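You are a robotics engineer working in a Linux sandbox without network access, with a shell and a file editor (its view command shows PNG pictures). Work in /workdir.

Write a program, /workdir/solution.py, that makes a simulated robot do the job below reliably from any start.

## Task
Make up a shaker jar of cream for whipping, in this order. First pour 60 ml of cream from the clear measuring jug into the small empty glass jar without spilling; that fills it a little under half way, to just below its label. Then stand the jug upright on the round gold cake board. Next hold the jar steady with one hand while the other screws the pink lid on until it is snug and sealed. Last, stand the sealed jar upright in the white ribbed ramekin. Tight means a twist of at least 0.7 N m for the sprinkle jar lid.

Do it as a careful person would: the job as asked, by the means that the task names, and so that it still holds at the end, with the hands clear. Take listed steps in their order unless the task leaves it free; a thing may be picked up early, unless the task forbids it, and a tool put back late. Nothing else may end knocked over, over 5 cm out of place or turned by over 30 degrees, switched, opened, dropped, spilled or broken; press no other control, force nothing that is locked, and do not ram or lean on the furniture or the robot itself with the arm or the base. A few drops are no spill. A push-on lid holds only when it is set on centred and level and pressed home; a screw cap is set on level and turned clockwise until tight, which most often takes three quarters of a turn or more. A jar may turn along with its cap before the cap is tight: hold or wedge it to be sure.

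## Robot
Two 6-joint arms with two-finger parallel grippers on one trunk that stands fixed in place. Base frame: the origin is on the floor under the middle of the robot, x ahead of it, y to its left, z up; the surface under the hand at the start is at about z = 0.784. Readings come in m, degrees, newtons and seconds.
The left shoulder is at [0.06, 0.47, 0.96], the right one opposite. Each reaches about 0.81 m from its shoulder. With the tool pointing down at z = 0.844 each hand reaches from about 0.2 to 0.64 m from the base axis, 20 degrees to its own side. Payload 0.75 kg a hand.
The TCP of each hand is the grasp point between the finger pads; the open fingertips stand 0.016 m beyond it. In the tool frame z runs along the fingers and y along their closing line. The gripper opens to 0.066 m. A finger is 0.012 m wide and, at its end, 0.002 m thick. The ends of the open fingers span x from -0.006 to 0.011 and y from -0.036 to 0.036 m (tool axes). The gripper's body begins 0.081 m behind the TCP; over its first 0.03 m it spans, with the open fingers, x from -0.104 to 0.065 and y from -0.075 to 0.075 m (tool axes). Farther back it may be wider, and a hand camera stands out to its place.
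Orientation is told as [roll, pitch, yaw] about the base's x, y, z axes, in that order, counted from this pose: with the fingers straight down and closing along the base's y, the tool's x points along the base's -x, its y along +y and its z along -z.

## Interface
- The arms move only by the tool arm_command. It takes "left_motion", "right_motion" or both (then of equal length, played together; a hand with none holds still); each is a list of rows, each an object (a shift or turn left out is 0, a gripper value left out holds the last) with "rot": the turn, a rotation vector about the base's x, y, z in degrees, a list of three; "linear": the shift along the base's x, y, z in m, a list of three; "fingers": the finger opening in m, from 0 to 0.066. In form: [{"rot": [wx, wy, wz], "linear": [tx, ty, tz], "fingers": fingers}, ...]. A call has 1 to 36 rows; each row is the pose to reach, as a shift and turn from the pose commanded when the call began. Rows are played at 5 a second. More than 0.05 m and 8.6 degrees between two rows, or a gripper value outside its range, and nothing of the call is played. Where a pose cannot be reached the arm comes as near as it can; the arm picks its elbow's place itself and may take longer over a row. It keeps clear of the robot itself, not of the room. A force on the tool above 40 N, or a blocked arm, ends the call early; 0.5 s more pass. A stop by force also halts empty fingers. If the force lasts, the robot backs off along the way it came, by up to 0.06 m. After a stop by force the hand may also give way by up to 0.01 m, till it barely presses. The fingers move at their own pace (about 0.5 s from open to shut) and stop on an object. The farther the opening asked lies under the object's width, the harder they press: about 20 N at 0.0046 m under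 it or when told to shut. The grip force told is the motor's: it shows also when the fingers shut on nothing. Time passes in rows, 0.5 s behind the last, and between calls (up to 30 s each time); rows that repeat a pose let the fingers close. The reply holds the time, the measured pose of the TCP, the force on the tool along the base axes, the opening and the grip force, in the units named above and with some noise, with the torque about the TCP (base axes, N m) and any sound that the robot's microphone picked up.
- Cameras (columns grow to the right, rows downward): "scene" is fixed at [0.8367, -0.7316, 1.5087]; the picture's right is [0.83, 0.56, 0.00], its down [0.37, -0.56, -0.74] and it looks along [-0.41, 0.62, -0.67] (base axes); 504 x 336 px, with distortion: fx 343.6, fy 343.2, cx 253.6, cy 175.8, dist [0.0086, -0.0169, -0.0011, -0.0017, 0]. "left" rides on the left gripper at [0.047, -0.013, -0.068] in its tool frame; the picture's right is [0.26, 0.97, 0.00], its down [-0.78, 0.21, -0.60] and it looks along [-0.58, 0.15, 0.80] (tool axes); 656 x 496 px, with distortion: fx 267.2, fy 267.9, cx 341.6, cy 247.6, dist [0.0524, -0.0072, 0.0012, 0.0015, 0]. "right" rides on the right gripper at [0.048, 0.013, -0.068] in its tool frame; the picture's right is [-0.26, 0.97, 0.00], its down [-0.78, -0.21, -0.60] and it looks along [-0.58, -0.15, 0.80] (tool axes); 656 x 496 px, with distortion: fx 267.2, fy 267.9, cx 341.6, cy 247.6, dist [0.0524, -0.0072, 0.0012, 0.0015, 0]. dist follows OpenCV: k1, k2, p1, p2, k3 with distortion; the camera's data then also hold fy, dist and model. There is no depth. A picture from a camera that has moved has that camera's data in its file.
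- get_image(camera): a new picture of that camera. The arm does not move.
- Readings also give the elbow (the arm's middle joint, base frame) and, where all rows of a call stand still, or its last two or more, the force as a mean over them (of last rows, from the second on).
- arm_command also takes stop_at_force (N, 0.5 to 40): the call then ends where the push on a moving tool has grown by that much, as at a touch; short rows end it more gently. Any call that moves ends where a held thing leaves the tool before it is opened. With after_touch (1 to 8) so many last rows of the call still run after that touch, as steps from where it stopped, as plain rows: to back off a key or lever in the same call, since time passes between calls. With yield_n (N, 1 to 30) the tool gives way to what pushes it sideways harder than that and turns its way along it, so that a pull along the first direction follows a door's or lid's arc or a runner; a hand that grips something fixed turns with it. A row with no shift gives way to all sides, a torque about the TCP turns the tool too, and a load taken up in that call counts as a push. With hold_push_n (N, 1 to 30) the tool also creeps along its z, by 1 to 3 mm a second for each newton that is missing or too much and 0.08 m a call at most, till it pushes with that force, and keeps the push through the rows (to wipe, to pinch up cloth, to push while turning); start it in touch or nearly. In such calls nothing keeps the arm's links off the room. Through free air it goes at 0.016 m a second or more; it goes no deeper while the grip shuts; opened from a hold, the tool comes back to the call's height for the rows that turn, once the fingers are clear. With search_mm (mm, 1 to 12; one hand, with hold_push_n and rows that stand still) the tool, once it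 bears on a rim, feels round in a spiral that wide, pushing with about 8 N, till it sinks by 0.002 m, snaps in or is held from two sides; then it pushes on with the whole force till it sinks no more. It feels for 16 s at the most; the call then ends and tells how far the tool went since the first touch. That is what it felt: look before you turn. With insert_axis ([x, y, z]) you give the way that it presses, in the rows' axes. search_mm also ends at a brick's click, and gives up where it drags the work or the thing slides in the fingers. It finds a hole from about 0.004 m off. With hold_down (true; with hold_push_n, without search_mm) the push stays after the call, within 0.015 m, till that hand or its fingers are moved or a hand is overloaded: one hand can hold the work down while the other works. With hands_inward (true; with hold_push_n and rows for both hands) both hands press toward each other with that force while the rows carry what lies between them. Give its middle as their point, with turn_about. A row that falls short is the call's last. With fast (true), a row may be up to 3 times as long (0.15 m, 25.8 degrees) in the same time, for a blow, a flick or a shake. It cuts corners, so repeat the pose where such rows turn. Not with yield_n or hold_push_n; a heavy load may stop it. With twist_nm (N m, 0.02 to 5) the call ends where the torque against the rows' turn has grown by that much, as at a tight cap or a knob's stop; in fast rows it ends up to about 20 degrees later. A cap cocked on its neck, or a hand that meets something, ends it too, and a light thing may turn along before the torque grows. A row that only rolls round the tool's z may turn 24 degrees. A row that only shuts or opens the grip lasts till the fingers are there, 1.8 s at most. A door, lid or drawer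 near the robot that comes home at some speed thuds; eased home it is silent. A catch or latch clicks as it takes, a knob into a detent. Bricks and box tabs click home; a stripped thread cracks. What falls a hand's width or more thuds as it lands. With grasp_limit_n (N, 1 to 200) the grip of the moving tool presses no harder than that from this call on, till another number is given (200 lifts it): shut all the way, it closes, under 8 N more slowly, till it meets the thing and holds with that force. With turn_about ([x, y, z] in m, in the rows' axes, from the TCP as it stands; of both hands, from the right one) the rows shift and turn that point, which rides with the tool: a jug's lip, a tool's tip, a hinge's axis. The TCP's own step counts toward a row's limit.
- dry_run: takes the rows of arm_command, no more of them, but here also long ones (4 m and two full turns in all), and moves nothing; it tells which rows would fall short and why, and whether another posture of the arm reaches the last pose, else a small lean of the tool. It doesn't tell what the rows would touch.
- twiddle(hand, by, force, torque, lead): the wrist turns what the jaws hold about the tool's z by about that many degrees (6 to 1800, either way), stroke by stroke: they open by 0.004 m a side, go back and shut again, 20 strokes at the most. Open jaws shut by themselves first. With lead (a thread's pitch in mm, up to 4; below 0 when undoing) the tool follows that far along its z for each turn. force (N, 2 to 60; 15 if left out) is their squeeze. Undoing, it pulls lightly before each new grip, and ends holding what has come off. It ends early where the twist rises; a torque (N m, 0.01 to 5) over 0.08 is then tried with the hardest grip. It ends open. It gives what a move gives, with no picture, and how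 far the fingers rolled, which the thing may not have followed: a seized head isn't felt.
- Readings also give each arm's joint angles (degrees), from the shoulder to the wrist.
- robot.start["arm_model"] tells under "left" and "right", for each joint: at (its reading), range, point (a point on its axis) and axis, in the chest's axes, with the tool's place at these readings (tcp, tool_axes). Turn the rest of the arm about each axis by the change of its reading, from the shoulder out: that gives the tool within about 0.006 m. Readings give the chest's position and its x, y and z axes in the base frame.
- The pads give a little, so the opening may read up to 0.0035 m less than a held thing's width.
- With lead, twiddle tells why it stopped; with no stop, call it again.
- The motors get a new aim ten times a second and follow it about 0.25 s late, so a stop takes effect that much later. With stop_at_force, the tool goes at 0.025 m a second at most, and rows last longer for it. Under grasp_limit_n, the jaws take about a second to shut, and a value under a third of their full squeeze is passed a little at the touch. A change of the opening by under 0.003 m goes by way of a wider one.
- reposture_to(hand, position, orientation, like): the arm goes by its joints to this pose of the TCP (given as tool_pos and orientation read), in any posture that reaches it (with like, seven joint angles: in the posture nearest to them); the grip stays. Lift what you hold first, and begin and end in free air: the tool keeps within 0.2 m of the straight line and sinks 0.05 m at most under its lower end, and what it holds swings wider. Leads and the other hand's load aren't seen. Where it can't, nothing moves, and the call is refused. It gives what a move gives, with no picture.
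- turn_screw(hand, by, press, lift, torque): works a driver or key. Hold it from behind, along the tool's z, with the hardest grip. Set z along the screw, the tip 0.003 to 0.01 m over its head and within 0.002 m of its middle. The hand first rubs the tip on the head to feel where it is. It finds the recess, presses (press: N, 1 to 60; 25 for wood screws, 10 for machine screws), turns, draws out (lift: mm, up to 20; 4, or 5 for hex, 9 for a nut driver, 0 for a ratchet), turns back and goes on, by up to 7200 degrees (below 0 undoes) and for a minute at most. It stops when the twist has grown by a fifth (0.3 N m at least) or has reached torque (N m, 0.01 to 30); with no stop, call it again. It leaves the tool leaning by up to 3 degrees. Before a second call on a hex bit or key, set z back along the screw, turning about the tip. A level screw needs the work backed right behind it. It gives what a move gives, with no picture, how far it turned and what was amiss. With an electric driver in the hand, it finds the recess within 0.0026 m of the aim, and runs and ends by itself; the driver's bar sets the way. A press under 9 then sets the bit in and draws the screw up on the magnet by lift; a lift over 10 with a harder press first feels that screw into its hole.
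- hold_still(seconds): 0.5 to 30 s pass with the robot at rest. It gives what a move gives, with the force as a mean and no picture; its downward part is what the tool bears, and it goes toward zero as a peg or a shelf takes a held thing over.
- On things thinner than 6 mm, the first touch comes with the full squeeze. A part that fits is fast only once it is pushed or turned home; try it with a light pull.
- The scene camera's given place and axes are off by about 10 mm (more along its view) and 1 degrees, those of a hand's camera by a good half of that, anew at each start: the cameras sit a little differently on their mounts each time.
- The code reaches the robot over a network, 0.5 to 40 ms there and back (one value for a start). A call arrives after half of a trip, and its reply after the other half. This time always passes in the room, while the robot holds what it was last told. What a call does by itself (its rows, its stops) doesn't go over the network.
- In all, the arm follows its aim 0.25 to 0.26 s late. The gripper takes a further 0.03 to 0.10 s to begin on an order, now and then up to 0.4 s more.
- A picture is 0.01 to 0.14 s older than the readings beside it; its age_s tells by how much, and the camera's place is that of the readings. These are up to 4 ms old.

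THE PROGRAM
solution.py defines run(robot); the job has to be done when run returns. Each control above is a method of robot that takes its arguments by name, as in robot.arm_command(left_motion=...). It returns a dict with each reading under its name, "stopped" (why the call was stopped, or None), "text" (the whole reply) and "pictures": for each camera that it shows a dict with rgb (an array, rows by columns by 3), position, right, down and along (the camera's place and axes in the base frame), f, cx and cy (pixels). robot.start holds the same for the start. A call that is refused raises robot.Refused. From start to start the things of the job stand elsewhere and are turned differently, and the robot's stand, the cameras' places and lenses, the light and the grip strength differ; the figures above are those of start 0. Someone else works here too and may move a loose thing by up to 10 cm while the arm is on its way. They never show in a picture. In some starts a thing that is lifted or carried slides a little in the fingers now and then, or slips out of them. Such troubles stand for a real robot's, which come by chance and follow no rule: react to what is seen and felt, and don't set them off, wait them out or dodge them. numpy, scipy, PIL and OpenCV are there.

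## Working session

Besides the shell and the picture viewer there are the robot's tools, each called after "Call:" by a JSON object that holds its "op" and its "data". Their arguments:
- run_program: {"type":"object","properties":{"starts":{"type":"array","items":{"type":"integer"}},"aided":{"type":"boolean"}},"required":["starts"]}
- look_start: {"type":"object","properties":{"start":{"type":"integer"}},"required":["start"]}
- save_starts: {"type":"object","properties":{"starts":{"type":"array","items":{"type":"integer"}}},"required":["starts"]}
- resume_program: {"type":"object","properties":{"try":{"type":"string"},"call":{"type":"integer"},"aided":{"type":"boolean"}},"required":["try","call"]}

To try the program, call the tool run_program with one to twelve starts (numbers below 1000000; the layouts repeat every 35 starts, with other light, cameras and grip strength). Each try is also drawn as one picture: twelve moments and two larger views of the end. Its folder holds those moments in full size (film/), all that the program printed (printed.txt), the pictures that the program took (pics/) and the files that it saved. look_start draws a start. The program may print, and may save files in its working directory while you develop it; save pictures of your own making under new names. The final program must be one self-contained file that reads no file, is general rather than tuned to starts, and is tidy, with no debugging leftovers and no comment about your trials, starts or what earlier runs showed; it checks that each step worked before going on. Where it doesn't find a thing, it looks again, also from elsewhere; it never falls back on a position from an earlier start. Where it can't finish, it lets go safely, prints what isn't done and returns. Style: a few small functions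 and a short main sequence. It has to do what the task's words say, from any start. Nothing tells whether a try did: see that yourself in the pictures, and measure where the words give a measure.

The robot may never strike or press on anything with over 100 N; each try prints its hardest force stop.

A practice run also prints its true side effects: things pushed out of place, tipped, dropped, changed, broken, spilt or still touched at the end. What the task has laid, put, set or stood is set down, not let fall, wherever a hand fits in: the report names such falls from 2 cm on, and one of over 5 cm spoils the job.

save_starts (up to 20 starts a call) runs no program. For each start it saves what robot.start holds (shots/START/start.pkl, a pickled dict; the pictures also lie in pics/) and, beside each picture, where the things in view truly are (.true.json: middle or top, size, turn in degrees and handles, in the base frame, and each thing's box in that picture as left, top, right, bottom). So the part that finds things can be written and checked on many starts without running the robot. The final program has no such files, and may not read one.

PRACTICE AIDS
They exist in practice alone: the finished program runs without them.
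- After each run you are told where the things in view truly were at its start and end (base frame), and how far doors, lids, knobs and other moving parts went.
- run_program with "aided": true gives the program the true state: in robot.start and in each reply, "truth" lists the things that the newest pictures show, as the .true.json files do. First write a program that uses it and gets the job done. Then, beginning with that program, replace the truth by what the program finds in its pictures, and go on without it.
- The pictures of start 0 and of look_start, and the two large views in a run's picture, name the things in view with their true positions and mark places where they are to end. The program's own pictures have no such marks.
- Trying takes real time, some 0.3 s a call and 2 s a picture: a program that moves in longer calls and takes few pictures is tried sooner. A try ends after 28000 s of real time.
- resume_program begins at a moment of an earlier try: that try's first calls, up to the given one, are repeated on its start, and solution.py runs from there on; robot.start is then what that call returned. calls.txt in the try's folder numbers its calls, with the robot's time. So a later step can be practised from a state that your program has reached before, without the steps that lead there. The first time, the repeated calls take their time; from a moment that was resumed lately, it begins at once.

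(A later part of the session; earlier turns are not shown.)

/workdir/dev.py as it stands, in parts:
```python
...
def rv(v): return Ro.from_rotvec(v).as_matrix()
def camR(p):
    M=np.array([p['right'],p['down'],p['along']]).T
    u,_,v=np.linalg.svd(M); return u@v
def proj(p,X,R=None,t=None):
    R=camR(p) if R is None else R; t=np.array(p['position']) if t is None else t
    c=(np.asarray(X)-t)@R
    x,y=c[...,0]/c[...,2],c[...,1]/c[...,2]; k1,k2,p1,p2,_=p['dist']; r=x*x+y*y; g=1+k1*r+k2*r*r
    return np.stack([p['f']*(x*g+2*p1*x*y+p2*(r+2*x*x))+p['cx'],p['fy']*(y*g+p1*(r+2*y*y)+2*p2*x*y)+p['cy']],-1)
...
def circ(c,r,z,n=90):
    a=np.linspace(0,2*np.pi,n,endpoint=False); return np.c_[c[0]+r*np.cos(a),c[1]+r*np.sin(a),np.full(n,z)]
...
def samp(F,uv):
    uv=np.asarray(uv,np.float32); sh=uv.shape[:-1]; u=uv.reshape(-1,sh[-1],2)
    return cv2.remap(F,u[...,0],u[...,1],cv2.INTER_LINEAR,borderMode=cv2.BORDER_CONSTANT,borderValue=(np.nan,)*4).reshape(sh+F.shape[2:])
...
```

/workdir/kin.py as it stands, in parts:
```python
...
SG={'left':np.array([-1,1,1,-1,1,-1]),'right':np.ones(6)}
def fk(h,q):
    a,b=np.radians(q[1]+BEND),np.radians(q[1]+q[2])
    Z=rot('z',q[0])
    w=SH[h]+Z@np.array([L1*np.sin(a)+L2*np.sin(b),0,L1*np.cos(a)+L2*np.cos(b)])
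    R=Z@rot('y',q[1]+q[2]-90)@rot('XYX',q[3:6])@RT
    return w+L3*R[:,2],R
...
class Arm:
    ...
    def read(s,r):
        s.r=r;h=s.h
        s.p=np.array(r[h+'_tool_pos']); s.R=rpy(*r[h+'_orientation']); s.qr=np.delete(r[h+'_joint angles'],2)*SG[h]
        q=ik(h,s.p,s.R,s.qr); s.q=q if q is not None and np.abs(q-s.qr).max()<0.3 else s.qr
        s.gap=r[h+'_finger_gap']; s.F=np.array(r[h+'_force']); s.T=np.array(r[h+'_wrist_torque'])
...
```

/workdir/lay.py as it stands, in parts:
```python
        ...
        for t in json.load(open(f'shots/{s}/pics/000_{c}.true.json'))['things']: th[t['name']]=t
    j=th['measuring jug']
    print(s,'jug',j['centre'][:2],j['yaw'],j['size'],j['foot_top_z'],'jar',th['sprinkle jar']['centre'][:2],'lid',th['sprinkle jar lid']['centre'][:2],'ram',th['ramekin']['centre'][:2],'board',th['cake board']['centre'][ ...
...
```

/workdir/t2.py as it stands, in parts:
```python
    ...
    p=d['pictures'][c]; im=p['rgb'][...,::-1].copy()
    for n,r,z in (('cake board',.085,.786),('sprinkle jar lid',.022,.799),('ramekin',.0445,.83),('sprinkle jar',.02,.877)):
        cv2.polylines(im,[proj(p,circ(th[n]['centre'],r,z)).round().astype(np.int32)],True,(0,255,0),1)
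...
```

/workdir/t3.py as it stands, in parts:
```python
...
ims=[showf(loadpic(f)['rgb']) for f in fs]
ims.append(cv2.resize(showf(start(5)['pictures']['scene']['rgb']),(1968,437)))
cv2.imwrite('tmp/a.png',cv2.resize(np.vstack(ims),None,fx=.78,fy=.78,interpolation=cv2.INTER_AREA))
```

View /workdir/tmp/a.png

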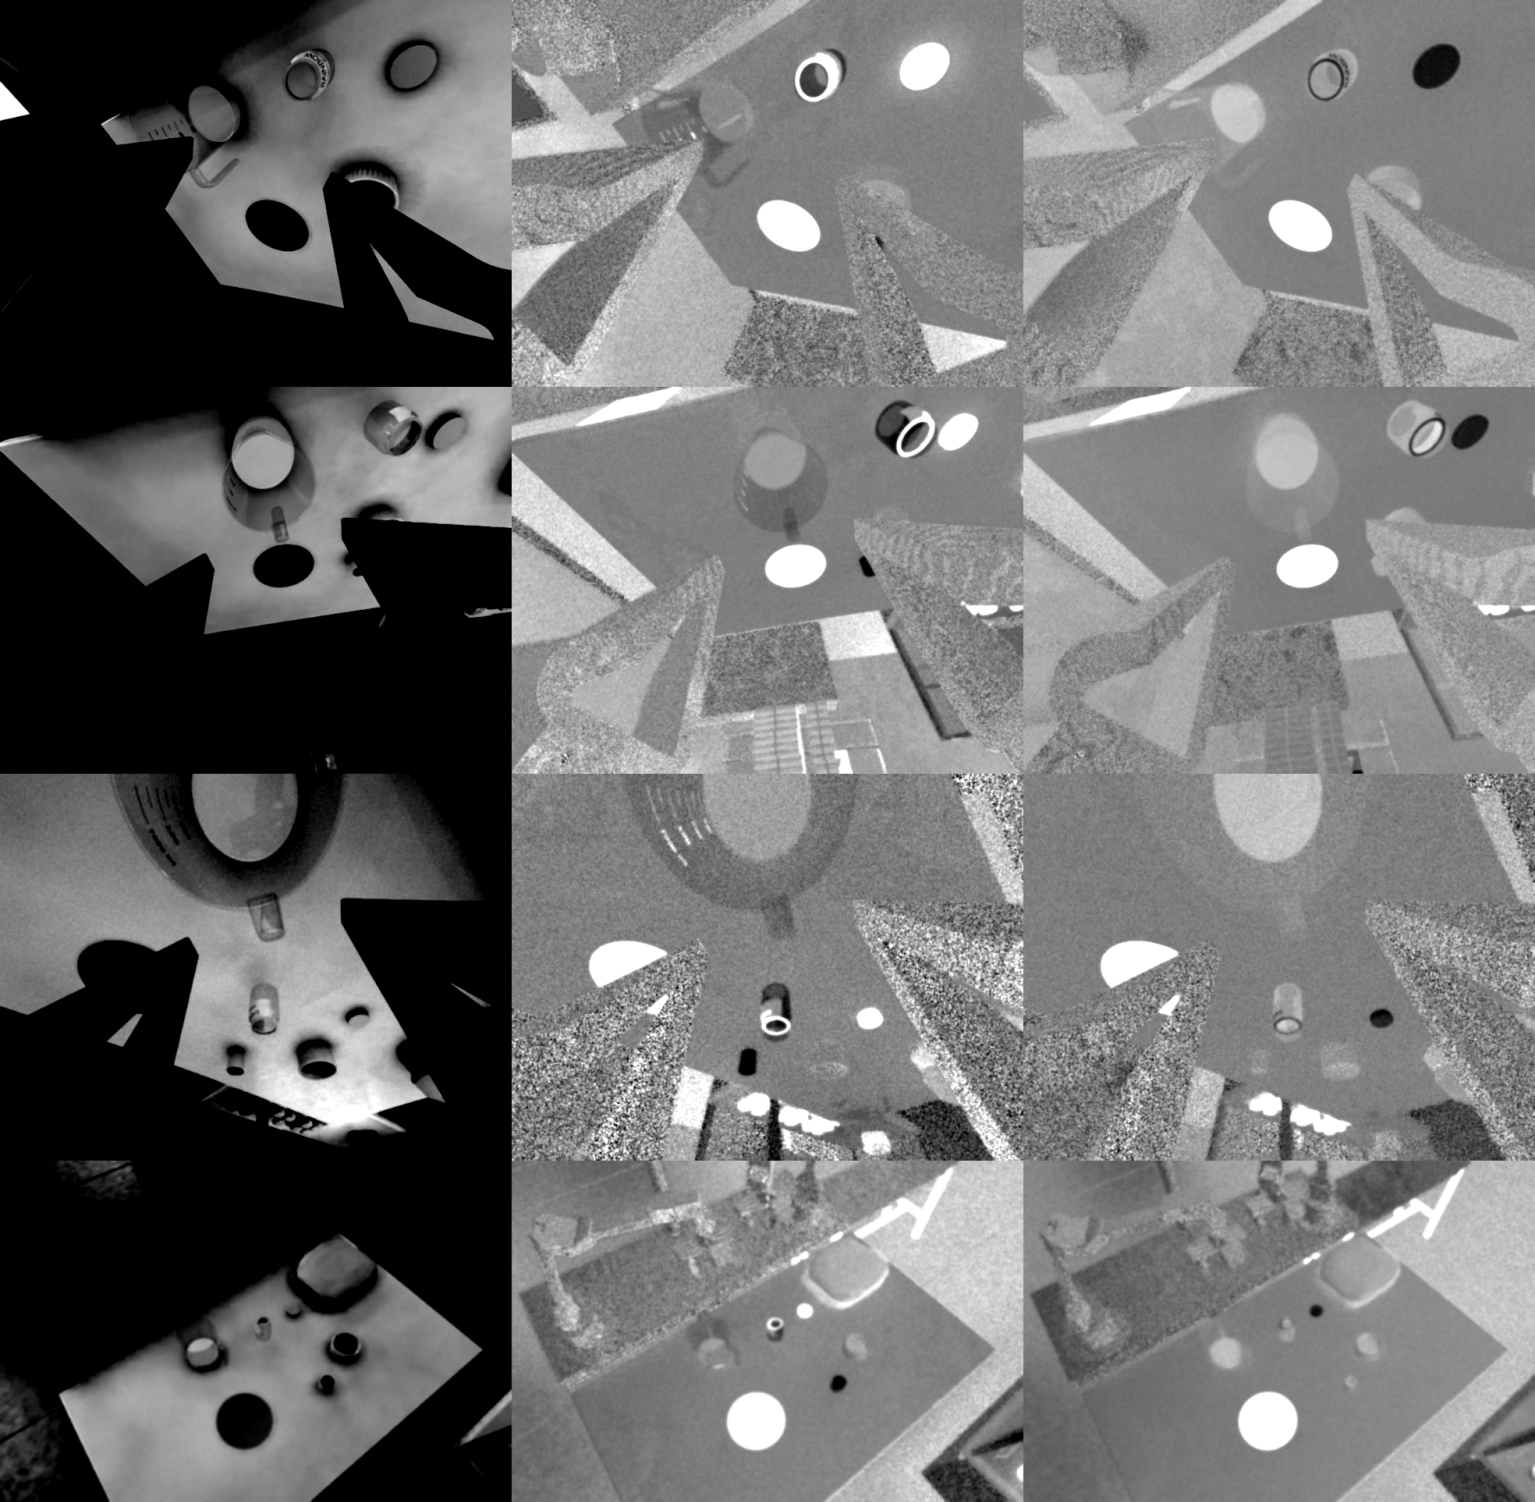

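```bash
cd /workdir; cat >> dev.py <<'E'
def feats(rgb,blur=0.7):
    f=cv2.GaussianBlur(rgb.astype(np.float32),(0,0),blur)
    L=f.mean(2); m=(L>0.75*np.percentile(L,88))&(f.max(2)<250)
    w=np.median((f[m]/L[m,None]),axis=0)*np.median(L[m]); f=f/w.astype(np.float32)
    return np.dstack([f.mean(2),f[...,0]-f[...,1],f[...,1]-f[...,2]])
def hull(p,X,R,t):
    uv=proj(p,X,R,t).astype(np.float32); i=cv2.convexHull(uv,returnPoints=False)[:,0]
    u=uv[i]; d=np.roll(u,-1,0)-np.roll(u,1,0); n=np.c_[d[:,1],-d[:,0]]; n/=np.linalg.norm(n,axis=1)[:,None]
    n*=np.sign(((u-u.mean(0))*n).sum()); return X[i],u,n
def edges(G,u,n,k,ridge=False):
    s=np.arange(-k-1,k+1.01,0.25); v=samp(G,u[:,None]+n[:,None]*s[None,:,None])
    g=v[:,4:-4] if ridge else v[:,:-8]-v[:,8:]
    g=np.nan_to_num(g,nan=-9); i=g.argmax(1); o=s[4:-4][i]
    return u+n*o[:,None],g.max(1)
E
cat > pnp.py <<'E'
from dev import *
import sys
def models(th,cr=(0.0435,0.0465,0.787,0.817),off=0.0165):
    j=th['measuring jug']; y=np.radians(j['yaw']); c=np.array(j['centre'][:2])-off*np.array([np.cos(y),np.sin(y)])
    B,Ld,J=[th[n]['centre'] for n in('cake board','sprinkle jar lid','sprinkle jar')]
    return [('board',np.r_[circ(B,.085,.7862)],(0,0,1),0.08),('lid',np.r_[circ(Ld,.022,.784,40),circ(Ld,.0218,.7987,40)],(0,1,0),0.04),
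      ('cream',np.r_[circ(c,cr[0],cr[2],60),circ(c,cr[1],cr[3],60)],(0.1,0,1),0.015),('ring',circ(J,.0195,.8685,40),(0,1,0),0.08)]
def solve(p,piv,th,M=None,draw=None):
    F=feats(p['rgb']); M=M or models(th); dark=cv2.dilate((F[...,0]<0.38).astype(np.float32),np.ones((5,5)))
    R_,t_=camR(p),p['position']
    def pose(x): D=rv(x[:3]); return D@R_,piv+D@(t_-piv)+x[3:]
    obs=[]
    for (nm,X,w,_),m in zip(M,((F[...,2]>0.2)&(F[...,1]>0.05),(F[...,1]>0.18)&(F[...,2]<-0.03))):
        m=cv2.morphologyEx(m.astype(np.uint8),cv2.MORPH_OPEN,np.ones((7,7)))
        n,lab,st,ce=cv2.connectedComponentsWithStats(m); c=proj(p,X).mean(0)
        if n<2: return None
        obs.append(ce[1+np.argmin(np.linalg.norm(ce[1:]-c,axis=1))])
    x=np.r_[least_squares(lambda x:np.concatenate([proj(p,M[i][1],*pose(np.r_[x,0,0,0])).mean(0)-obs[i] for i in(0,1)]+[x*10]),np.zeros(3)).x,0,0,0]
    for k in (10,6,3,2,2):
        D=[]
        for nm,X,w,thr in M:
            X,u,n=hull(p,X,*pose(x)); e,g=edges(F@np.array(w,np.float32),u,n,k,nm=='ring'); ok=(g>thr)&(samp(dark,e[None])[0]==0)
            D.append((X[ok],e[ok],n[ok]))
        X,e,n=[np.concatenate(a) for a in zip(*D)]
        r=least_squares(lambda x:np.r_[((proj(p,X,*pose(x))-e)*n).sum(1),x[3:]/0.03],x,loss='cauchy',f_scale=k/4); x=r.x
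    if draw is not None:
        im=p['rgb'][...,::-1].copy()
        for u in proj(p,X,*pose(x)): im[int(np.clip(round(u[1]),0,495)),int(np.clip(round(u[0]),0,655))]=(255,0,0)
        draw.append(im)
    return x,np.abs(r.fun).mean(),D
if __name__=='__main__':
  for run in sys.argv[1:]:
    s,log=pickle.load(open(f'runs/{run}/log.pkl','rb')); th={t['name']:t for t in s['truth']}; out=[];dr=[]
    for h,q,r,g in log:
        p=g['pictures'][h]; o=solve(p,np.array(r[h+'_tool_pos']),th,draw=dr)
        if o is None: continue
        pp={k:v for k,v in p.items() if k!='rgb'}; out.append((h,r,pp,*o))
        if len(out)%4==0: print(h,np.delete(r[h+'_joint angles'],2).round(0),np.degrees(o[0][:3]).round(1),(o[0][3:]*1000).round(1),o[1].round(2),[len(d[0]) for d in o[2]])
    pickle.dump((th,out),open(f'tmp/pnp_{run}.pkl','wb'))
    cv2.imwrite('tmp/a.png',np.vstack([np.hstack(dr[i:i+11:10]) for i in (0,50)]))
E
time python3 pnp.py 007_start16 007_start22 007_start41
```

```text
left [ 45.  13.  68.   2. 108. -28.] [-2.  -0.1 -0.3] [-3.4 -9.5 12.3] 0.65 [90, 42, 58, 40]
left [  24.    7.   84.   23.   78. -101.] [-0.6 -1.4  0.2] [ 4.2 -6.3 21.4] 0.68 [90, 42, 60, 40]
left [  22.  -14.  101.    3.   62. -104.] [-0.5 -1.7 -0.6] [ 1.8 -3.1 27.2] 0.6 [90, 42, 62, 32]
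left [ 25.  -8. 102.  32.  78. -40.] [-1.4 -1.2  1.2] [ 0.1 -3.  19.2] 0.64 [90, 42, 60, 38]
left [ 53. -23. 103. -14.  80. -51.] [-1.4  1.2 -1.1] [-3.2 -9.4 25.1] 0.62 [64, 42, 59, 31]
left [ 51. -16. 102.  14.  88.   8.] [-2.9  0.2  0.7] [-8.4 -8.1 13.2] 0.69 [90, 42, 59, 40]
left [ 39. -16. 124.  70.  27.  83.] [ 0.  -1.   3.5] [-2.3  1.2 14.1] 0.7 [90, 42, 58, 40]
left [ 27.  -2.  84.  33.  48. 167.] [-0.6 -2.2  1.2] [-4.4 -9.1 21.1] 0.63 [90, 42, 62, 40]
left [ 62.  23.  44.   6.  66. 122.] [-3.7 -1.2 -0.3] [-11.8   0.1   1.2] 0.82 [90, 42, 62, 40]
left [ 14. -16.  83.  12. 103. -82.] [-2.  -1.6 -0.7] [ 4.1 -3.7  6.3] 0.55 [62, 42, 61, 17]
left [ 53. -17. 125. -62.  55. -51.] [-0.2  2.4 -1.7] [-4.9 -6.4 18.8] 0.57 [59, 42, 52, 40]
right [ 18. -11.  81.  34. 102.  42.] [-1.3 -0.2 -0.8] [-11.3   6.2  23.7] 0.71 [90, 42, 53, 40]
right [ 38. -15.  88. -22.  94. -87.] [-1.2  1.2 -0.8] [-4.7  6.2 31.6] 0.59 [90, 42, 45, 37]
right [ 24.   5.  72.  -5. 105. -77.] [ 1.1 -0.3 -0. ] [ -5.2 -14.4  13.9] 0.66 [72, 41, 54, 24]
right [65.  4. 74. -1. 94. 81.] [ 0.7 -1.   0.1] [-16.   -3.7  14.8] 0.62 [82, 42, 57, 5]
right [53.  9. 69. 18. 98. 88.] [ 0.  -1.  -0.1] [-9.   2.8 16.9] 0.61 [88, 42, 56, 0]
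right [ 50.  12.  71.  -6.  54. 141.] [-0.4 -0.6 -0.5] [-13.2   1.5  17. ] 0.67 [90, 42, 51, 27]
right [ 18. -22. 116.  23.  51. 134.] [-2.5  1.4 -0.5] [ 0.  12.  33.1] 0.61 [90, 42, 37, 40]
right [ 63. -22. 102. -12.  94.  58.] [-1.5  1.2 -0.1] [-4.4 13.1 29. ] 0.87 [90, 42, 50, 40]
right [  11.   15.   48.  -13.   88. -133.] [ 6.9 -7.6  0.9] [-56.2 -52.5 -30.5] 0.8 [67, 42, 7, 26]
right [ 23.  36.  46.  50. 106.  79.] [-1.6 -0.2 -0.1] [ 2.1  4.9 22.3] 0.64 [53, 42, 39, 39]
right [  67.   35.   43.  -42.   84. -169.] [ 0.6  0.2 -0.4] [-7.2  3.1 18.9] 0.69 [72, 42, 62, 24]
left [ 41.  16.  65.  15.  91. -83.] [-0.2  2.1  3.8] [ 8.4 -1.5 18.8] 0.71 [90, 42, 59, 40]
left [  21.  -19.   92.    8.   71. -124.] [-2.6  2.2  2.4] [12.3  4.3 27.3] 0.55 [90, 42, 60, 29]
left [ 49.  -3.  91. -43.  36. -97.] [-2.9  2.5  0.1] [ 1.3 -9.9 24.3] 0.88 [90, 38, 62, 40]
left [ 53. -23. 102. -14.  81. -50.] [-2.5  1.4  3.2] [ 0.4  5.  23.5] 0.59 [90, 42, 60, 40]
left [  18.    8.   94.   27.   32. -149.] [-4.3  2.5  3. ] [4.3 7.5 5.4] 0.43 [90, 42, 41, 6]
left [28. 25. 56. 44. 98. 24.] [1.9 2.4 3.7] [ 1.8 -2.8 20.4] 0.76 [90, 42, 61, 40]
left [55. -5. 97. 22. 63. 48.] [-0.   2.5  5.3] [-5.1 -4.3 13.6] 0.71 [51, 42, 56, 40]
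left [ 42. -23. 125.  55.  52.  84.] [0.5 4.3 3.8] [-1.6  2.1 19.4] 0.79 [90, 42, 62, 40]
left [ 11.   3. 102.  57.  33. 158.] [-3.6  3.4  2.6] [6.3 8.2 7.4] 0.43 [90, 42, 43, 11]
left [ 63.  18.  77.  23.  43. 158.] [-1.   3.5  3.6] [-3.  -0.5  7.4] 0.65 [40, 19, 53, 40]
left [ 12.  14.  75.  66.  77. 130.] [-1.1  4.7  2.5] [4.7 7.5 7.8] 0.56 [90, 42, 62, 31]
right [ 18. -11.  82.  34. 102.  42.] [-0.1 -1.1 -1.1] [-6.6  6.5 10.8] 0.48 [90, 42, 42, 40]
right [19.  4. 79. 59. 86. 95.] [ 0.3 -1.7 -1.6] [-10.6  -0.4   7.5] 0.65 [72, 42, 49, 40]
right [ 60. -14. 111.   4.  38. 127.] [ 1.4 -1.1 -0.4] [-11.5   0.7   6.8] 0.58 [90, 42, 30, 29]
right [ 60.  12.  69.   6. 110. -11.] [ 0.9  0.1 -0.3] [1.4 6.6 6.8] 0.67 [59, 42, 38, 40]
right [ 22.  -4.  90.  20. 102. -49.] [-0.5 -0.5 -1. ] [ 0.3  6.4 12.8] 0.48 [90, 42, 32, 39]
right [  26.  -16.  103.  -29.   74. -100.] [-1.3  0.1 -0. ] [-2.2 13.8 22.7] 0.43 [68, 30, 33, 34]
right [ 42. -14.  98.   9.  90.  42.] [ 0.2 -0.3 -0.4] [-2.3  7.9 11.6] 0.59 [90, 42, 36, 40]
right [ 18. -22. 115.  23.  52. 134.] [-1.  -1.2 -1. ] [-8.6  9.  17.6] 0.54 [79, 42, 38, 40]
right [ 60.  -9.  88. -15. 113. -38.] [ 0.3  0.2 -0.3] [-1.3 12.5 11.4] 0.59 [77, 42, 41, 40]
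right [  23.   27.   52.  -15.   90. -134.] [ 0.6 -1.6  0.3] [-3.8  2.3 10.3] 0.62 [82, 27, 57, 11]
right [ 54.  28.  48. -22.  91. 168.] [ 0.8 -1.4  0.6] [-12.3   9.2   6.7] 0.67 [79, 42, 48, 21]
left [ 46. -19. 109.  25.  53.  87.] [-4.4  3.   5.2] [ 5.6 -3.1 10.2] 0.8 [79, 42, 52, 40]
left [ 18. -21. 103.  50.  71. 120.] [-3.1  2.3  4.8] [-0.1 -1.6 12.6] 0.69 [90, 42, 62, 40]
left [19. 15. 67. 56. 79. 85.] [-2.3  1.5  4.5] [-0.8 -3.4 10.4] 0.67 [90, 42, 48, 23]
left [57. 11. 55. 11. 95. 16.] [-4.9  2.6  4.2] [ -0.  -11.4   9. ] 0.78 [90, 19, 44, 40]
left [  23.   -9.   86.  -19.   75. -109.] [-4.4 -1.7  1.9] [-5.3 -9.9 17.4] 0.7 [90, 42, 62, 38]
left [ 14. -24. 110.  42.  99.  11.] [-1.9  1.4  6.2] [  5.7 -12.1  17.4] 0.88 [90, 42, 62, 40]
left [ 13. -16.  83.  11. 103. -82.] [-3.4 -1.   4. ] [ -7.3 -12.5  19.1] 0.69 [90, 42, 62, 36]
left [  19.   32.   44.   32.   95. -126.] [-4.5  1.3  5.1] [-9.3  0.3  1.2] 0.5 [90, 17, 46, 0]
left [ 59.   9.  64.  14.  84. 148.] [-4.   2.   3.9] [-10.8   0.7  -2.2] 0.76 [74, 15, 52, 24]
left [ 32.  30.  37.  45.  75. 141.] [-3.4  1.9  3.4] [-12.2  -0.4   5.9] 0.74 [51, 38, 62, 40]
right [ 23. -20.  90.  27.  92.   7.] [ 0.9  2.1 -1.1] [-2.  15.4 15.4] 0.55 [90, 42, 33, 35]
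right [21.  9. 84. 47. 78. 58.] [ 0.8  1.8 -1.4] [ 1.3 10.7 12.8] 0.62 [90, 42, 33, 40]
right [38. 22. 63. 28. 63. 87.] [ 1.1  1.  -0.9] [-5.2  5.3  3.2] 0.48 [77, 42, 26, 40]
right [61. 13. 75. -3. 78. 66.] [ 0.2  3.1 -1.6] [ 3.9  4.7 -1.1] 0.68 [90, 42, 29, 40]
right [  62.   32.   44.  -14.   87. -144.] [ 1.   2.3 -0.8] [-4.1 -1.7 -7.2] 0.48 [57, 42, 30, 40]
right [  15.    8.   52.   -2.  110. -101.] [2.9 0.5 0.1] [-7.7 -2.3 -4.7] 0.62 [90, 34, 62, 14]
right [ 38. -13.  77.  -1.  93. -61.] [2.5 1.2 0.2] [-8.8 -1.2 -7. ] 0.56 [90, 42, 57, 10]
right [  45.    3.   74.  -12.   90. -140.] [ 0.9  3.6 -1. ] [1.8 3.7 3.2] 0.79 [63, 42, 50, 40]
right [  15.  -15.   83.    6.  108. -149.] [ 3.1  1.2 -0.1] [-6.   0.5 -8.7] 0.75 [46, 42, 60, 15]
right [40.  3. 92. 30. 67. 60.] [ 0.7  2.4 -1.9] [ 0.9 10.4  5.6] 0.52 [90, 42, 34, 40]
right [ 34. -22. 107.  60.  61.  69.] [ 1.   2.1 -1.1] [ 1.6 13.6 11.6] 0.51 [90, 42, 32, 35]
right [ 56. -20. 115. -65.  58. -68.] [ 0.6  3.5 -2.3] [ 7.7 -0.3  3.8] 0.46 [90, 42, 27, 38]
real	0m18.811s
user	0m18.634s
sys	0m0.548s
```

```bash
cd /workdir; cat > ba.py <<'E'
from dev import *
from kin import fk,SG,ik
import sys
from scipy.sparse import lil_matrix
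# per-view free pose + shared shape
for run in sys.argv[1:]:
    th,out=pickle.load(open(f'tmp/pnp_{run}.pkl','rb'))
    out=[o for o in out if np.abs(o[3][3:]).max()<0.04]
    j=th['measuring jug']; y=np.radians(j['yaw']); u=np.array([np.cos(y),np.sin(y)]); C=[np.array(th['cake board']['centre'][:2]),np.array(th['sprinkle jar lid']['centre'][:2]),np.array(j['centre'][:2])-0.0165*u,np.array(th['sprinkle jar']['centre'][:2])]
    names='board_r lid_r lid_top cr_r0 cr_r1 cr_z1 cr_off cr_lat ring_r ring_z fL fR'.split()
    def shape(k,X,s):
        X=X.copy(); d=X[:,:2]-C[k]; d/=np.linalg.norm(d,axis=1)[:,None]; top=X[:,2]>0.795
        if k==0: X[:,:2]+=d*s[0]
        if k==1: X[:,:2]+=d*s[1]; X[:,2]+=top*s[2]
        if k==2: X[:,:2]+=d*np.where(top,s[4],s[3])[:,None]-u*s[6]+np.array([-u[1],u[0]])*s[7]; X[:,2]+=top*s[5]
        if k==3: X[:,:2]+=d*s[8]; X[:,2]+=s[9]
        return X
    def res(x,split=False):
        R=[]
        for i,(h,r,p,_,_,D) in enumerate(out):
            v=x[12+6*i:18+6*i]; piv=np.array(r[h+'_tool_pos']); Q=rv(v[:3]); pp=dict(p); k=1+x[10+(h=='right')]; pp['f']*=k; pp['fy']*=k
            R.append(np.concatenate([((proj(pp,shape(k,X,x),Q@camR(p),piv+Q@(p['position']-piv)+v[3:])-e)*n).sum(1) for k,(X,e,n) in enumerate(D)]))
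        return R if split else np.concatenate(R)
    x=np.r_[np.zeros(12),np.concatenate([o[3] for o in out])]; Rs=res(x,True); S=lil_matrix((sum(map(len,Rs)),len(x))); a=0
    for i,r in enumerate(Rs): S[a:a+len(r),:12]=1; S[a:a+len(r),12+6*i:18+6*i]=1; a+=len(r)
    r=least_squares(res,x,jac_sparsity=S,loss='soft_l1',f_scale=0.3,x_scale='jac',max_nfev=40)
    print(run,np.abs(r.fun).mean(),np.median(np.abs(r.fun)),dict(zip(names,(r.x[:12]*1000).round(1).tolist())))
    V=r.x[12:].reshape(-1,6)
    for h in('left','right'):
        m=np.array([o[0]==h for o in out]); print(h,np.degrees(V[m,:3]).mean(0),np.degrees(V[m,:3]).std(0),V[m,3:].mean(0)*1000,V[m,3:].std(0)*1000)
E
time python3 ba.py 007_start16 007_start22 007_start41
```

```text
007_start16 0.28294645942739693 0.20413910255484172 {'board_r': -1.0, 'lid_r': -0.1, 'lid_top': -1.7, 'cr_r0': 3.2, 'cr_r1': 2.4, 'cr_z1': -1.3, 'cr_off': -0.8, 'cr_lat': 0.6, 'ring_r': 0.8, 'ring_z': -7.7, 'fL': -6.5, 'fR': -2.7}
left [-2.6189 -0.8511  0.5603] [0.8198 0.8926 1.3871] [-2.2686 -4.4739  1.584 ] [3.1993 3.2923 3.4693]
right [-0.1697  0.1206 -0.0057] [0.5186 0.41   0.1927] [-4.4921 -2.5611 16.7072] [4.6584 6.6168 3.0956]
007_start22 0.2588772715116857 0.17940123113560663 {'board_r': -0.8, 'lid_r': -0.3, 'lid_top': -1.1, 'cr_r0': 3.5, 'cr_r1': 2.7, 'cr_z1': -2.1, 'cr_off': -1.5, 'cr_lat': -0.5, 'ring_r': 0.8, 'ring_z': -7.4, 'fL': -5.0, 'fR': -1.6}
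left [-2.325   2.3652  3.3981] [1.4932 1.2769 0.9022] [-0.7304  1.7731  5.2997] [2.5658 2.0071 1.8738]
right [ 0.7817 -0.714  -0.1052] [0.5139 0.3698 0.5249] [-3.1882  0.5421  7.4742] [3.9332 3.9017 1.6908]
007_start41 0.3376898509972185 0.22141302447874012 {'board_r': -0.8, 'lid_r': -0.1, 'lid_top': -2.0, 'cr_r0': 3.2, 'cr_r1': 2.6, 'cr_z1': -1.9, 'cr_off': -1.9, 'cr_lat': -0.7, 'ring_r': 0.7, 'ring_z': -7.0, 'fL': -3.8, 'fR': 1.5}
left [-4.1974  1.4765  4.3691] [1.2236 1.343  1.094 ] [-1.8935 -4.2713  2.4232] [6.256  6.8011 4.3248]
right [ 1.8427  2.0469 -0.5292] [0.6938 0.8027 0.4873] [ 1.3197  1.1981 -0.9182] [3.7817 3.4755 5.7173]
real	0m20.914s
user	0m26.312s
sys	0m0.168s
```

View /workdir/tmp/a.png

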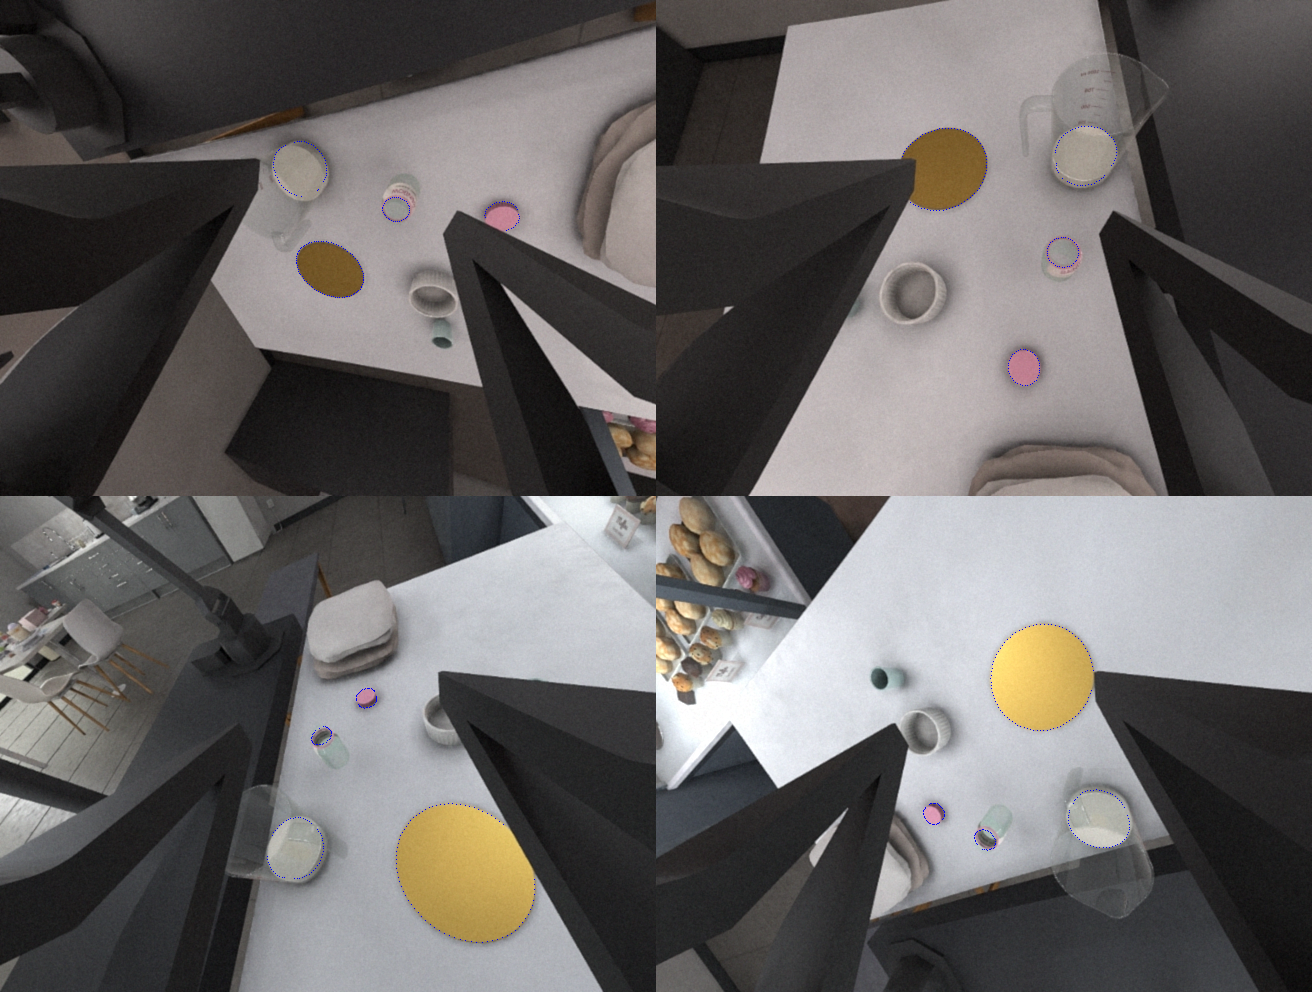

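```bash
cd /workdir; sed -i 's/cr=(0.0435,0.0465,0.787,0.817),off=0.0165/cr=(0.0468,0.0491,0.787,0.815),off=0.015/; s/circ(B,.085,.7862)/circ(B,.0842,.7862)/; s/circ(J,.0195,.8685,40)/circ(J,.0203,.861,40)/; s/circ(Ld,.022,.784,40),circ(Ld,.0218,.7987,40)/circ(Ld,.0218,.784,40),circ(Ld,.0216,.7975,40)/' pnp.py; sed -i 's/0.0165\*u/0.015*u/' ba.py; python3 pnp.py 007_start16 007_start22 007_start41 | awk 'NR%3==0'; python3 ba.py 007_start16 007_start22 007_start41
cat > kfit.py <<'E'
from dev import *
from kin import fk,SG,ik
import sys
def tau(h,q):
    # gravity lever of the hand (and forearm) at each joint
    o=[]
    for j in range(6):
        d=np.zeros(6); d[j]=0.01
        def z(q):
            p,R=fk(h,q); return (p-0.11*R[:,2]-0.02*R[:,0])[2]
        o.append(-(z(q+d)-z(q))/np.radians(0.01))
    return np.array(o)
for run in sys.argv[1:]:
  th,out=pickle.load(open(f'tmp/pnp_{run}.pkl','rb'))
  for hh in('left','right'):
    O=[o for o in out if o[0]==hh and np.abs(o[3][3:]).max()<0.04 and o[4]<0.5]
    pre=[]
    for h,r,p,x,_,D in O:
        q=np.delete(r[h+'_joint angles'],2)*SG[h]; pre.append((q,fk(h,q),tau(h,q),p,[np.concatenate(a)[::3] for a in zip(*D)]))
    def res(x):
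        R=[]
        for q,(p0,Ra),t,p,(X,e,n) in pre:
            p1,Rb=fk(hh,q+x[6:12]+x[12:18]*t+x[18:24]*np.sin(np.radians(q))+x[24:30]*np.cos(np.radians(q))); Dq=Rb@Ra.T
            Rc=Dq@camR(p); tc=p1+Dq@(p['position']-p0)+Rb@x[3:6]/1000; Rc=Rc@rv(np.radians(x[:3]))
            B=rv(np.radians(x[30:33])); R.append(((proj(p,X,B@Rc,p1+B@(tc-p1)+x[33:36]/1000)-e)*n).sum(1))
        return np.concatenate(R)
    for nm,idx in (('mount',range(6)),('+base',[*range(6),*range(30,36)]),('+off',range(11)),('+sag',[*range(11),13,14,15,16]),('+harm',[*range(11),13,14,15,16,*range(18,30)]),('sag+base',[*range(11),13,14,15,16,*range(30,36)])):
        idx=list(idx)
        def f(y): x=np.zeros(36); x[idx]=y; return np.r_[res(x),y*0.05]
        r=least_squares(f,np.zeros(len(idx)),max_nfev=12); print(run,hh,nm,np.median(np.abs(r.fun)).round(2),r.x.round(1))
E
time python3 kfit.py 007_start16 007_start22 007_start41
```

```text
left [  22.  -14.  101.    3.   62. -104.] [-1.9 -1.9 -0. ] [-1.4 -4.5  6.5] 0.29 [90, 42, 62, 32]
left [ 51. -16. 102.  14.  88.   8.] [-3.6 -0.2  0.5] [-4.7 -7.   0.7] 0.27 [90, 42, 62, 40]
left [ 62.  23.  44.   6.  66. 122.] [-3.8 -0.7 -0.1] [-7.5 -1.1  3.1] 0.37 [90, 42, 62, 40]
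right [ 18. -11.  81.  34. 102.  42.] [-0.1 -0.6 -0.1] [-10.3  -6.3  16.6] 0.3 [90, 42, 52, 40]
right [65.  4. 74. -1. 94. 81.] [ 0.3 -0.6  0.1] [-13.1  -0.6  16.3] 0.31 [82, 42, 57, 8]
right [ 18. -22. 116.  23.  51. 134.] [-0.7  0.5  0.1] [-1.3 -1.  20.4] 0.31 [90, 42, 60, 40]
right [ 23.  36.  46.  50. 106.  79.] [-0.4 -0.4  0.1] [ 3.  -3.6 18.6] 0.42 [53, 42, 62, 39]
left [  21.  -19.   92.    8.   71. -124.] [-3.6  1.4  3.1] [1.8 2.9 9.5] 0.22 [90, 42, 58, 30]
left [  18.    8.   94.   27.   32. -149.] [-4.   2.   3.1] [0.5 5.5 6.6] 0.22 [90, 42, 41, 20]
left [ 42. -23. 125.  55.  52.  84.] [-0.1  3.7  3.8] [-2.4  1.9  7.9] 0.28 [90, 42, 62, 40]
left [ 12.  14.  75.  66.  77. 130.] [-0.9  4.6  2.3] [4.6 5.6 7.6] 0.23 [90, 42, 62, 34]
right [ 60. -14. 111.   4.  38. 127.] [ 1.6 -0.9 -0.2] [-10.4  -1.7   7.8] 0.38 [90, 42, 47, 28]
right [  26.  -16.  103.  -29.   74. -100.] [ 0.5 -0.8  0.6] [-1.9  3.8  8.4] 0.42 [68, 30, 62, 36]
right [ 60.  -9.  88. -15. 113. -38.] [ 1.3 -0.1  0.3] [-1.3  3.1  6.6] 0.32 [77, 42, 60, 40]
left [ 46. -19. 109.  25.  53.  87.] [-4.5  2.5  4.9] [ 2.4 -1.8  6.8] 0.4 [79, 42, 61, 40]
left [57. 11. 55. 11. 95. 16.] [-4.5  1.8  3.9] [ -6.6 -13.6   6.6] 0.47 [90, 19, 62, 40]
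left [ 13. -16.  83.  11. 103. -82.] [-4.3 -1.5  3.9] [ -8.2 -10.6   5.3] 0.35 [90, 42, 62, 37]
left [ 32.  30.  37.  45.  75. 141.] [-3.9  3.1  3.6] [-3.   3.2  3.2] 0.41 [52, 38, 62, 40]
right [38. 22. 63. 28. 63. 87.] [ 1.9  2.1 -0.6] [ 2.4 -0.6  0.2] 0.4 [76, 42, 46, 40]
right [  15.    8.   52.   -2.  110. -101.] [2.8 1.  0.1] [-3.6  0.6 -6.9] 0.32 [90, 34, 62, 24]
right [  15.  -15.   83.    6.  108. -149.] [ 2.7  1.5 -0.1] [-2.9  1.6 -4.7] 0.43 [47, 42, 62, 32]
right [ 56. -20. 115. -65.  58. -68.] [ 2.   2.6 -1.7] [  6.8  -7.5 -10. ] 0.45 [90, 42, 43, 38]
007_start16 0.22283062010602134 0.17328558071798483 {'board_r': -0.3, 'lid_r': 0.1, 'lid_top': -0.6, 'cr_r0': 1.5, 'cr_r1': 0.9, 'cr_z1': -0.5, 'cr_off': 0.1, 'cr_lat': 0.3, 'ring_r': 0.1, 'ring_z': -1.5, 'fL': -6.5, 'fR': -1.6}
left [-2.7191 -1.0007  0.57  ] [0.793  0.8628 1.3771] [-2.8054 -4.5065 -0.5592] [2.8309 3.5947 3.1082]
right [-0.0236  0.0167  0.0221] [0.424  0.3939 0.1739] [-5.0402 -3.7275 16.267 ] [5.1937 6.4087 2.3259]
007_start22 0.21547993016341227 0.1674203667724003 {'board_r': -0.0, 'lid_r': -0.1, 'lid_top': -0.1, 'cr_r0': 1.6, 'cr_r1': 1.1, 'cr_z1': -1.6, 'cr_off': -0.3, 'cr_lat': 0.0, 'ring_r': 0.1, 'ring_z': -1.4, 'fL': -3.5, 'fR': -0.7}
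left [-2.3811  2.1315  3.4277] [1.504  1.3051 0.8834] [-2.2588  1.7132  3.9506] [2.0248 1.8643 1.9617]
right [ 0.9944 -0.7917 -0.0512] [0.4402 0.3481 0.5132] [-3.3448 -1.0557  6.788 ] [3.9922 3.8224 1.4277]
007_start41 0.27332589087825154 0.20136127137387527 {'board_r': -0.1, 'lid_r': 0.0, 'lid_top': -0.7, 'cr_r0': 1.7, 'cr_r1': 1.2, 'cr_z1': -1.2, 'cr_off': -1.2, 'cr_lat': -0.2, 'ring_r': 0.1, 'ring_z': -1.5, 'fL': -2.2, 'fR': 1.4}
left [-4.2863  1.2918  4.3483] [1.2192 1.3593 1.0708] [-2.9399 -3.7538  1.2134] [6.2884 6.697  4.217 ]
right [ 2.1227  1.9299 -0.4302] [0.6412 0.7779 0.4362] [ 1.2577 -0.574  -3.0255] [3.4043 2.9461 5.0561]
007_start16 left mount 10.27 [  0.4  -0.5   0.6   5.2   1.8 -23.3]
007_start16 left +base 2.58 [  0.3  -1.    1.7   1.7  -0.1 -23.7  -4.1   0.5   2.4   4.4 -14.4 -25. ]
007_start16 left +off 0.7 [ 0.1 -0.7 -0.   1.2  2.7 -2.2 -0.1 -0.2  0.5 -1.6 -2.6]
007_start16 left +sag 0.55 [ 0.2 -0.7  0.  -1.5  3.2  3.2  0.  -2.5  1.4 -1.8 -2.8  2.4  0.3  7.1  0.8]
007_start16 left +harm 0.42 [ 0.1 -0.8 -0.  -1.3  3.8  3.5  0.6 -2.5  1.6 -1.7 -2.6  2.5 -0.2  6.5 -0.2  0.9  0.3  0.1  0.2  0.1  0.1  0.  -0.3 -0.3  0.  -0.2 -0.1]
007_start16 left sag+base 0.3 [  0.2  -0.7   0.2  -1.8   4.    2.    0.6  -0.   -0.1  -1.6  -2.7  -0.1  -0.1   0.   -0.3  -0.1   0.1  -0.2 -11.5   2.   -2.3]
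007_start16 right mount 0.54 [ -0.5   0.2   0.1  11.5   1.4 -15.7]
007_start16 right +base 0.36 [ -0.5   0.1   0.1  11.3   2.8 -16.1  -0.1   0.1   0.1  -0.8   0.4   0. ]
007_start16 right +off 0.33 [ -0.5   0.1   0.2  11.5   2.8 -16.8   0.1   0.2  -0.2  -0.1   0.2]
007_start16 right +sag 0.31 [ -0.5   0.1   0.2  11.1   2.7 -15.4   0.1  -0.   -0.1  -0.1   0.2   0.   -0.2   2.2   1.5]
007_start16 right +harm 0.31 [ -0.5   0.1   0.2  10.9   2.6 -14.9  -0.    0.1  -0.4  -0.    0.4  -2.9   2.1   1.3   1.    0.1   0.9  -0.4  -0.1  -0.1  -0.    0.1   0.9  -0.1  -0.    0.   -0. ]
007_start16 right sag+base 0.27 [ -0.5   0.2   0.   11.7   2.4 -16.5   0.1  -0.3  -0.2  -0.2   0.3   0.3   0.2   0.   -0.5   0.    0.3  -0.1  -0.1   0.8  -2.9]
007_start22 left mount 3.92 [-0.8  2.9 -4.4  7.6 -5.2 -7.5]
007_start22 left +base 1.02 [ -0.7   2.3  -2.9   4.4  -3.8 -10.   -1.6   0.4   1.4  -1.7  -4.4  -6.8]
007_start22 left +off 0.29 [-0.6  2.6 -3.8  4.1 -2.7 -4.2 -0.1 -0.3  0.4 -0.8 -1. ]
007_start22 left +sag 0.28 [-0.6  2.6 -3.7  3.9 -2.7 -3.8 -0.  -0.6  0.6 -0.8 -1.   0.3 -0.2  0.7 -0.8]
007_start22 left +harm 0.26 [-0.7  2.6 -3.8  4.2 -2.5 -4.5  0.  -0.9  1.  -0.8 -0.8  1.7 -2.3  0.3 -0.7  0.1 -0.3  0.2  0.1 -0.1  0.1  0.1 -0.2 -0.1 -0.  -0.1 -0.1]
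007_start22 left sag+base 0.23 [-0.6  2.5 -3.6  3.5 -2.5 -3.4  0.2 -0.  -0.1 -0.7 -1.  -0.2  0.5 -0.6 -1.  -0.2  0.3 -0.  -3.2  1.1 -0.3]
007_start22 right mount 3.63 [ 0.5  0.4  0.1  0.  -4.9 -9.9]
007_start22 right +base 1.48 [  0.2   0.5  -0.2   4.6  -3.1 -16.3   1.3  -1.1  -0.5  -3.7   2.4 -10.9]
007_start22 right +off 0.76 [  0.2   0.3   0.2   3.1  -2.9 -10.3   0.3   0.2   0.2   0.3  -1.2]
007_start22 right +sag 0.54 [ 0.2  0.3  0.2  1.4 -3.2 -5.5  0.2 -1.9  0.8  0.3 -1.3  2.6  0.2  7.8  3.3]
007_start22 right +harm 0.42 [ 0.1  0.3  0.2  1.2 -3.3 -5.   0.  -0.6 -0.3  0.3 -1.5 -5.6  5.   8.9  3.   0.5  2.6 -0.6  0.3  0.4  0.1 -0.2  1.7 -0.3  0.  -0.1  0.1]
007_start22 right sag+base 0.29 [ 0.2  0.3 -0.   2.2 -3.5 -8.3 -0.  -0.4 -0.3  0.2 -1.1  0.5  0.2  0.1 -0.7 -0.   0.1 -0.1 -5.6 -0.7 -3.4]
007_start41 left mount 13.85 [-1.   1.9 -4.7 -1.  -6.7  5.2]
007_start41 left +base 2.95 [ -0.8   1.1  -1.1  -0.4  -6.7 -11.9  -4.4   1.2   3.6   0.3 -10.8 -12.2]
007_start41 left +off 0.87 [-0.4  2.3 -3.5 -5.2 -7.  -2.   0.1 -0.2  0.7 -2.7 -2.9]
007_start41 left +sag 0.7 [-0.4  2.2 -3.4 -6.9 -6.3  3.5  0.3 -2.7  1.5 -3.  -3.   3.   0.   8.5  0.9]
007_start41 left +harm 0.52 [-0.4  2.2 -3.4 -7.6 -6.3  4.7  0.5 -2.1  1.6 -2.7 -2.8  2.6 -0.1  3.5 -0.2  0.8  0.6  0.1 -0.   0.1  0.1  0.4 -0.8 -0.4 -0.2 -0.  -0.1]
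007_start41 left sag+base 0.32 [ -0.4   2.2  -3.1  -7.   -6.2   3.3   0.8   0.4  -0.3  -2.8  -2.9  -0.4  -0.4   0.9   1.7  -0.2  -0.2  -0.  -13.1   3.3   0.3]
007_start41 right mount 7.45 [-1.  -0.1  1.5  9.6  2.8  3.7]
007_start41 right +base 1.9 [-0.5  0.5 -1.2 -1.9  1.9 12.3  3.   2.3 -2.3 -5.  -9.6  6.8]
007_start41 right +off 0.37 [-0.3 -0.3  0.2 -1.3  1.3  5.7 -1.   0.  -0.2  2.7  0.8]
007_start41 right +sag 0.37 [-0.3 -0.3  0.2 -1.9  1.4  7.  -1.  -0.7  0.1  2.7  0.7  0.9 -0.2  1.7  1.2]
007_start41 right +harm 0.34 [-0.3 -0.3  0.2 -2.1  1.3  7.6 -1.   0.  -0.9  2.7  0.8 -2.5  3.4  2.6 -0.1  0.   0.9 -0.2  0.  -0.   0.  -0.1  0.5  0.1  0.  -0.   0. ]
007_start41 right sag+base 0.32 [-0.3 -0.3  0.3 -1.4  1.5  6.2 -1.  -0.4 -0.1  2.7  0.7  0.4 -0.3 -0.3  0.3  0.  -0.   0.  -0.5 -1.3 -1.9]
real	0m32.936s
user	0m46.713s
sys	0m0.188s
```

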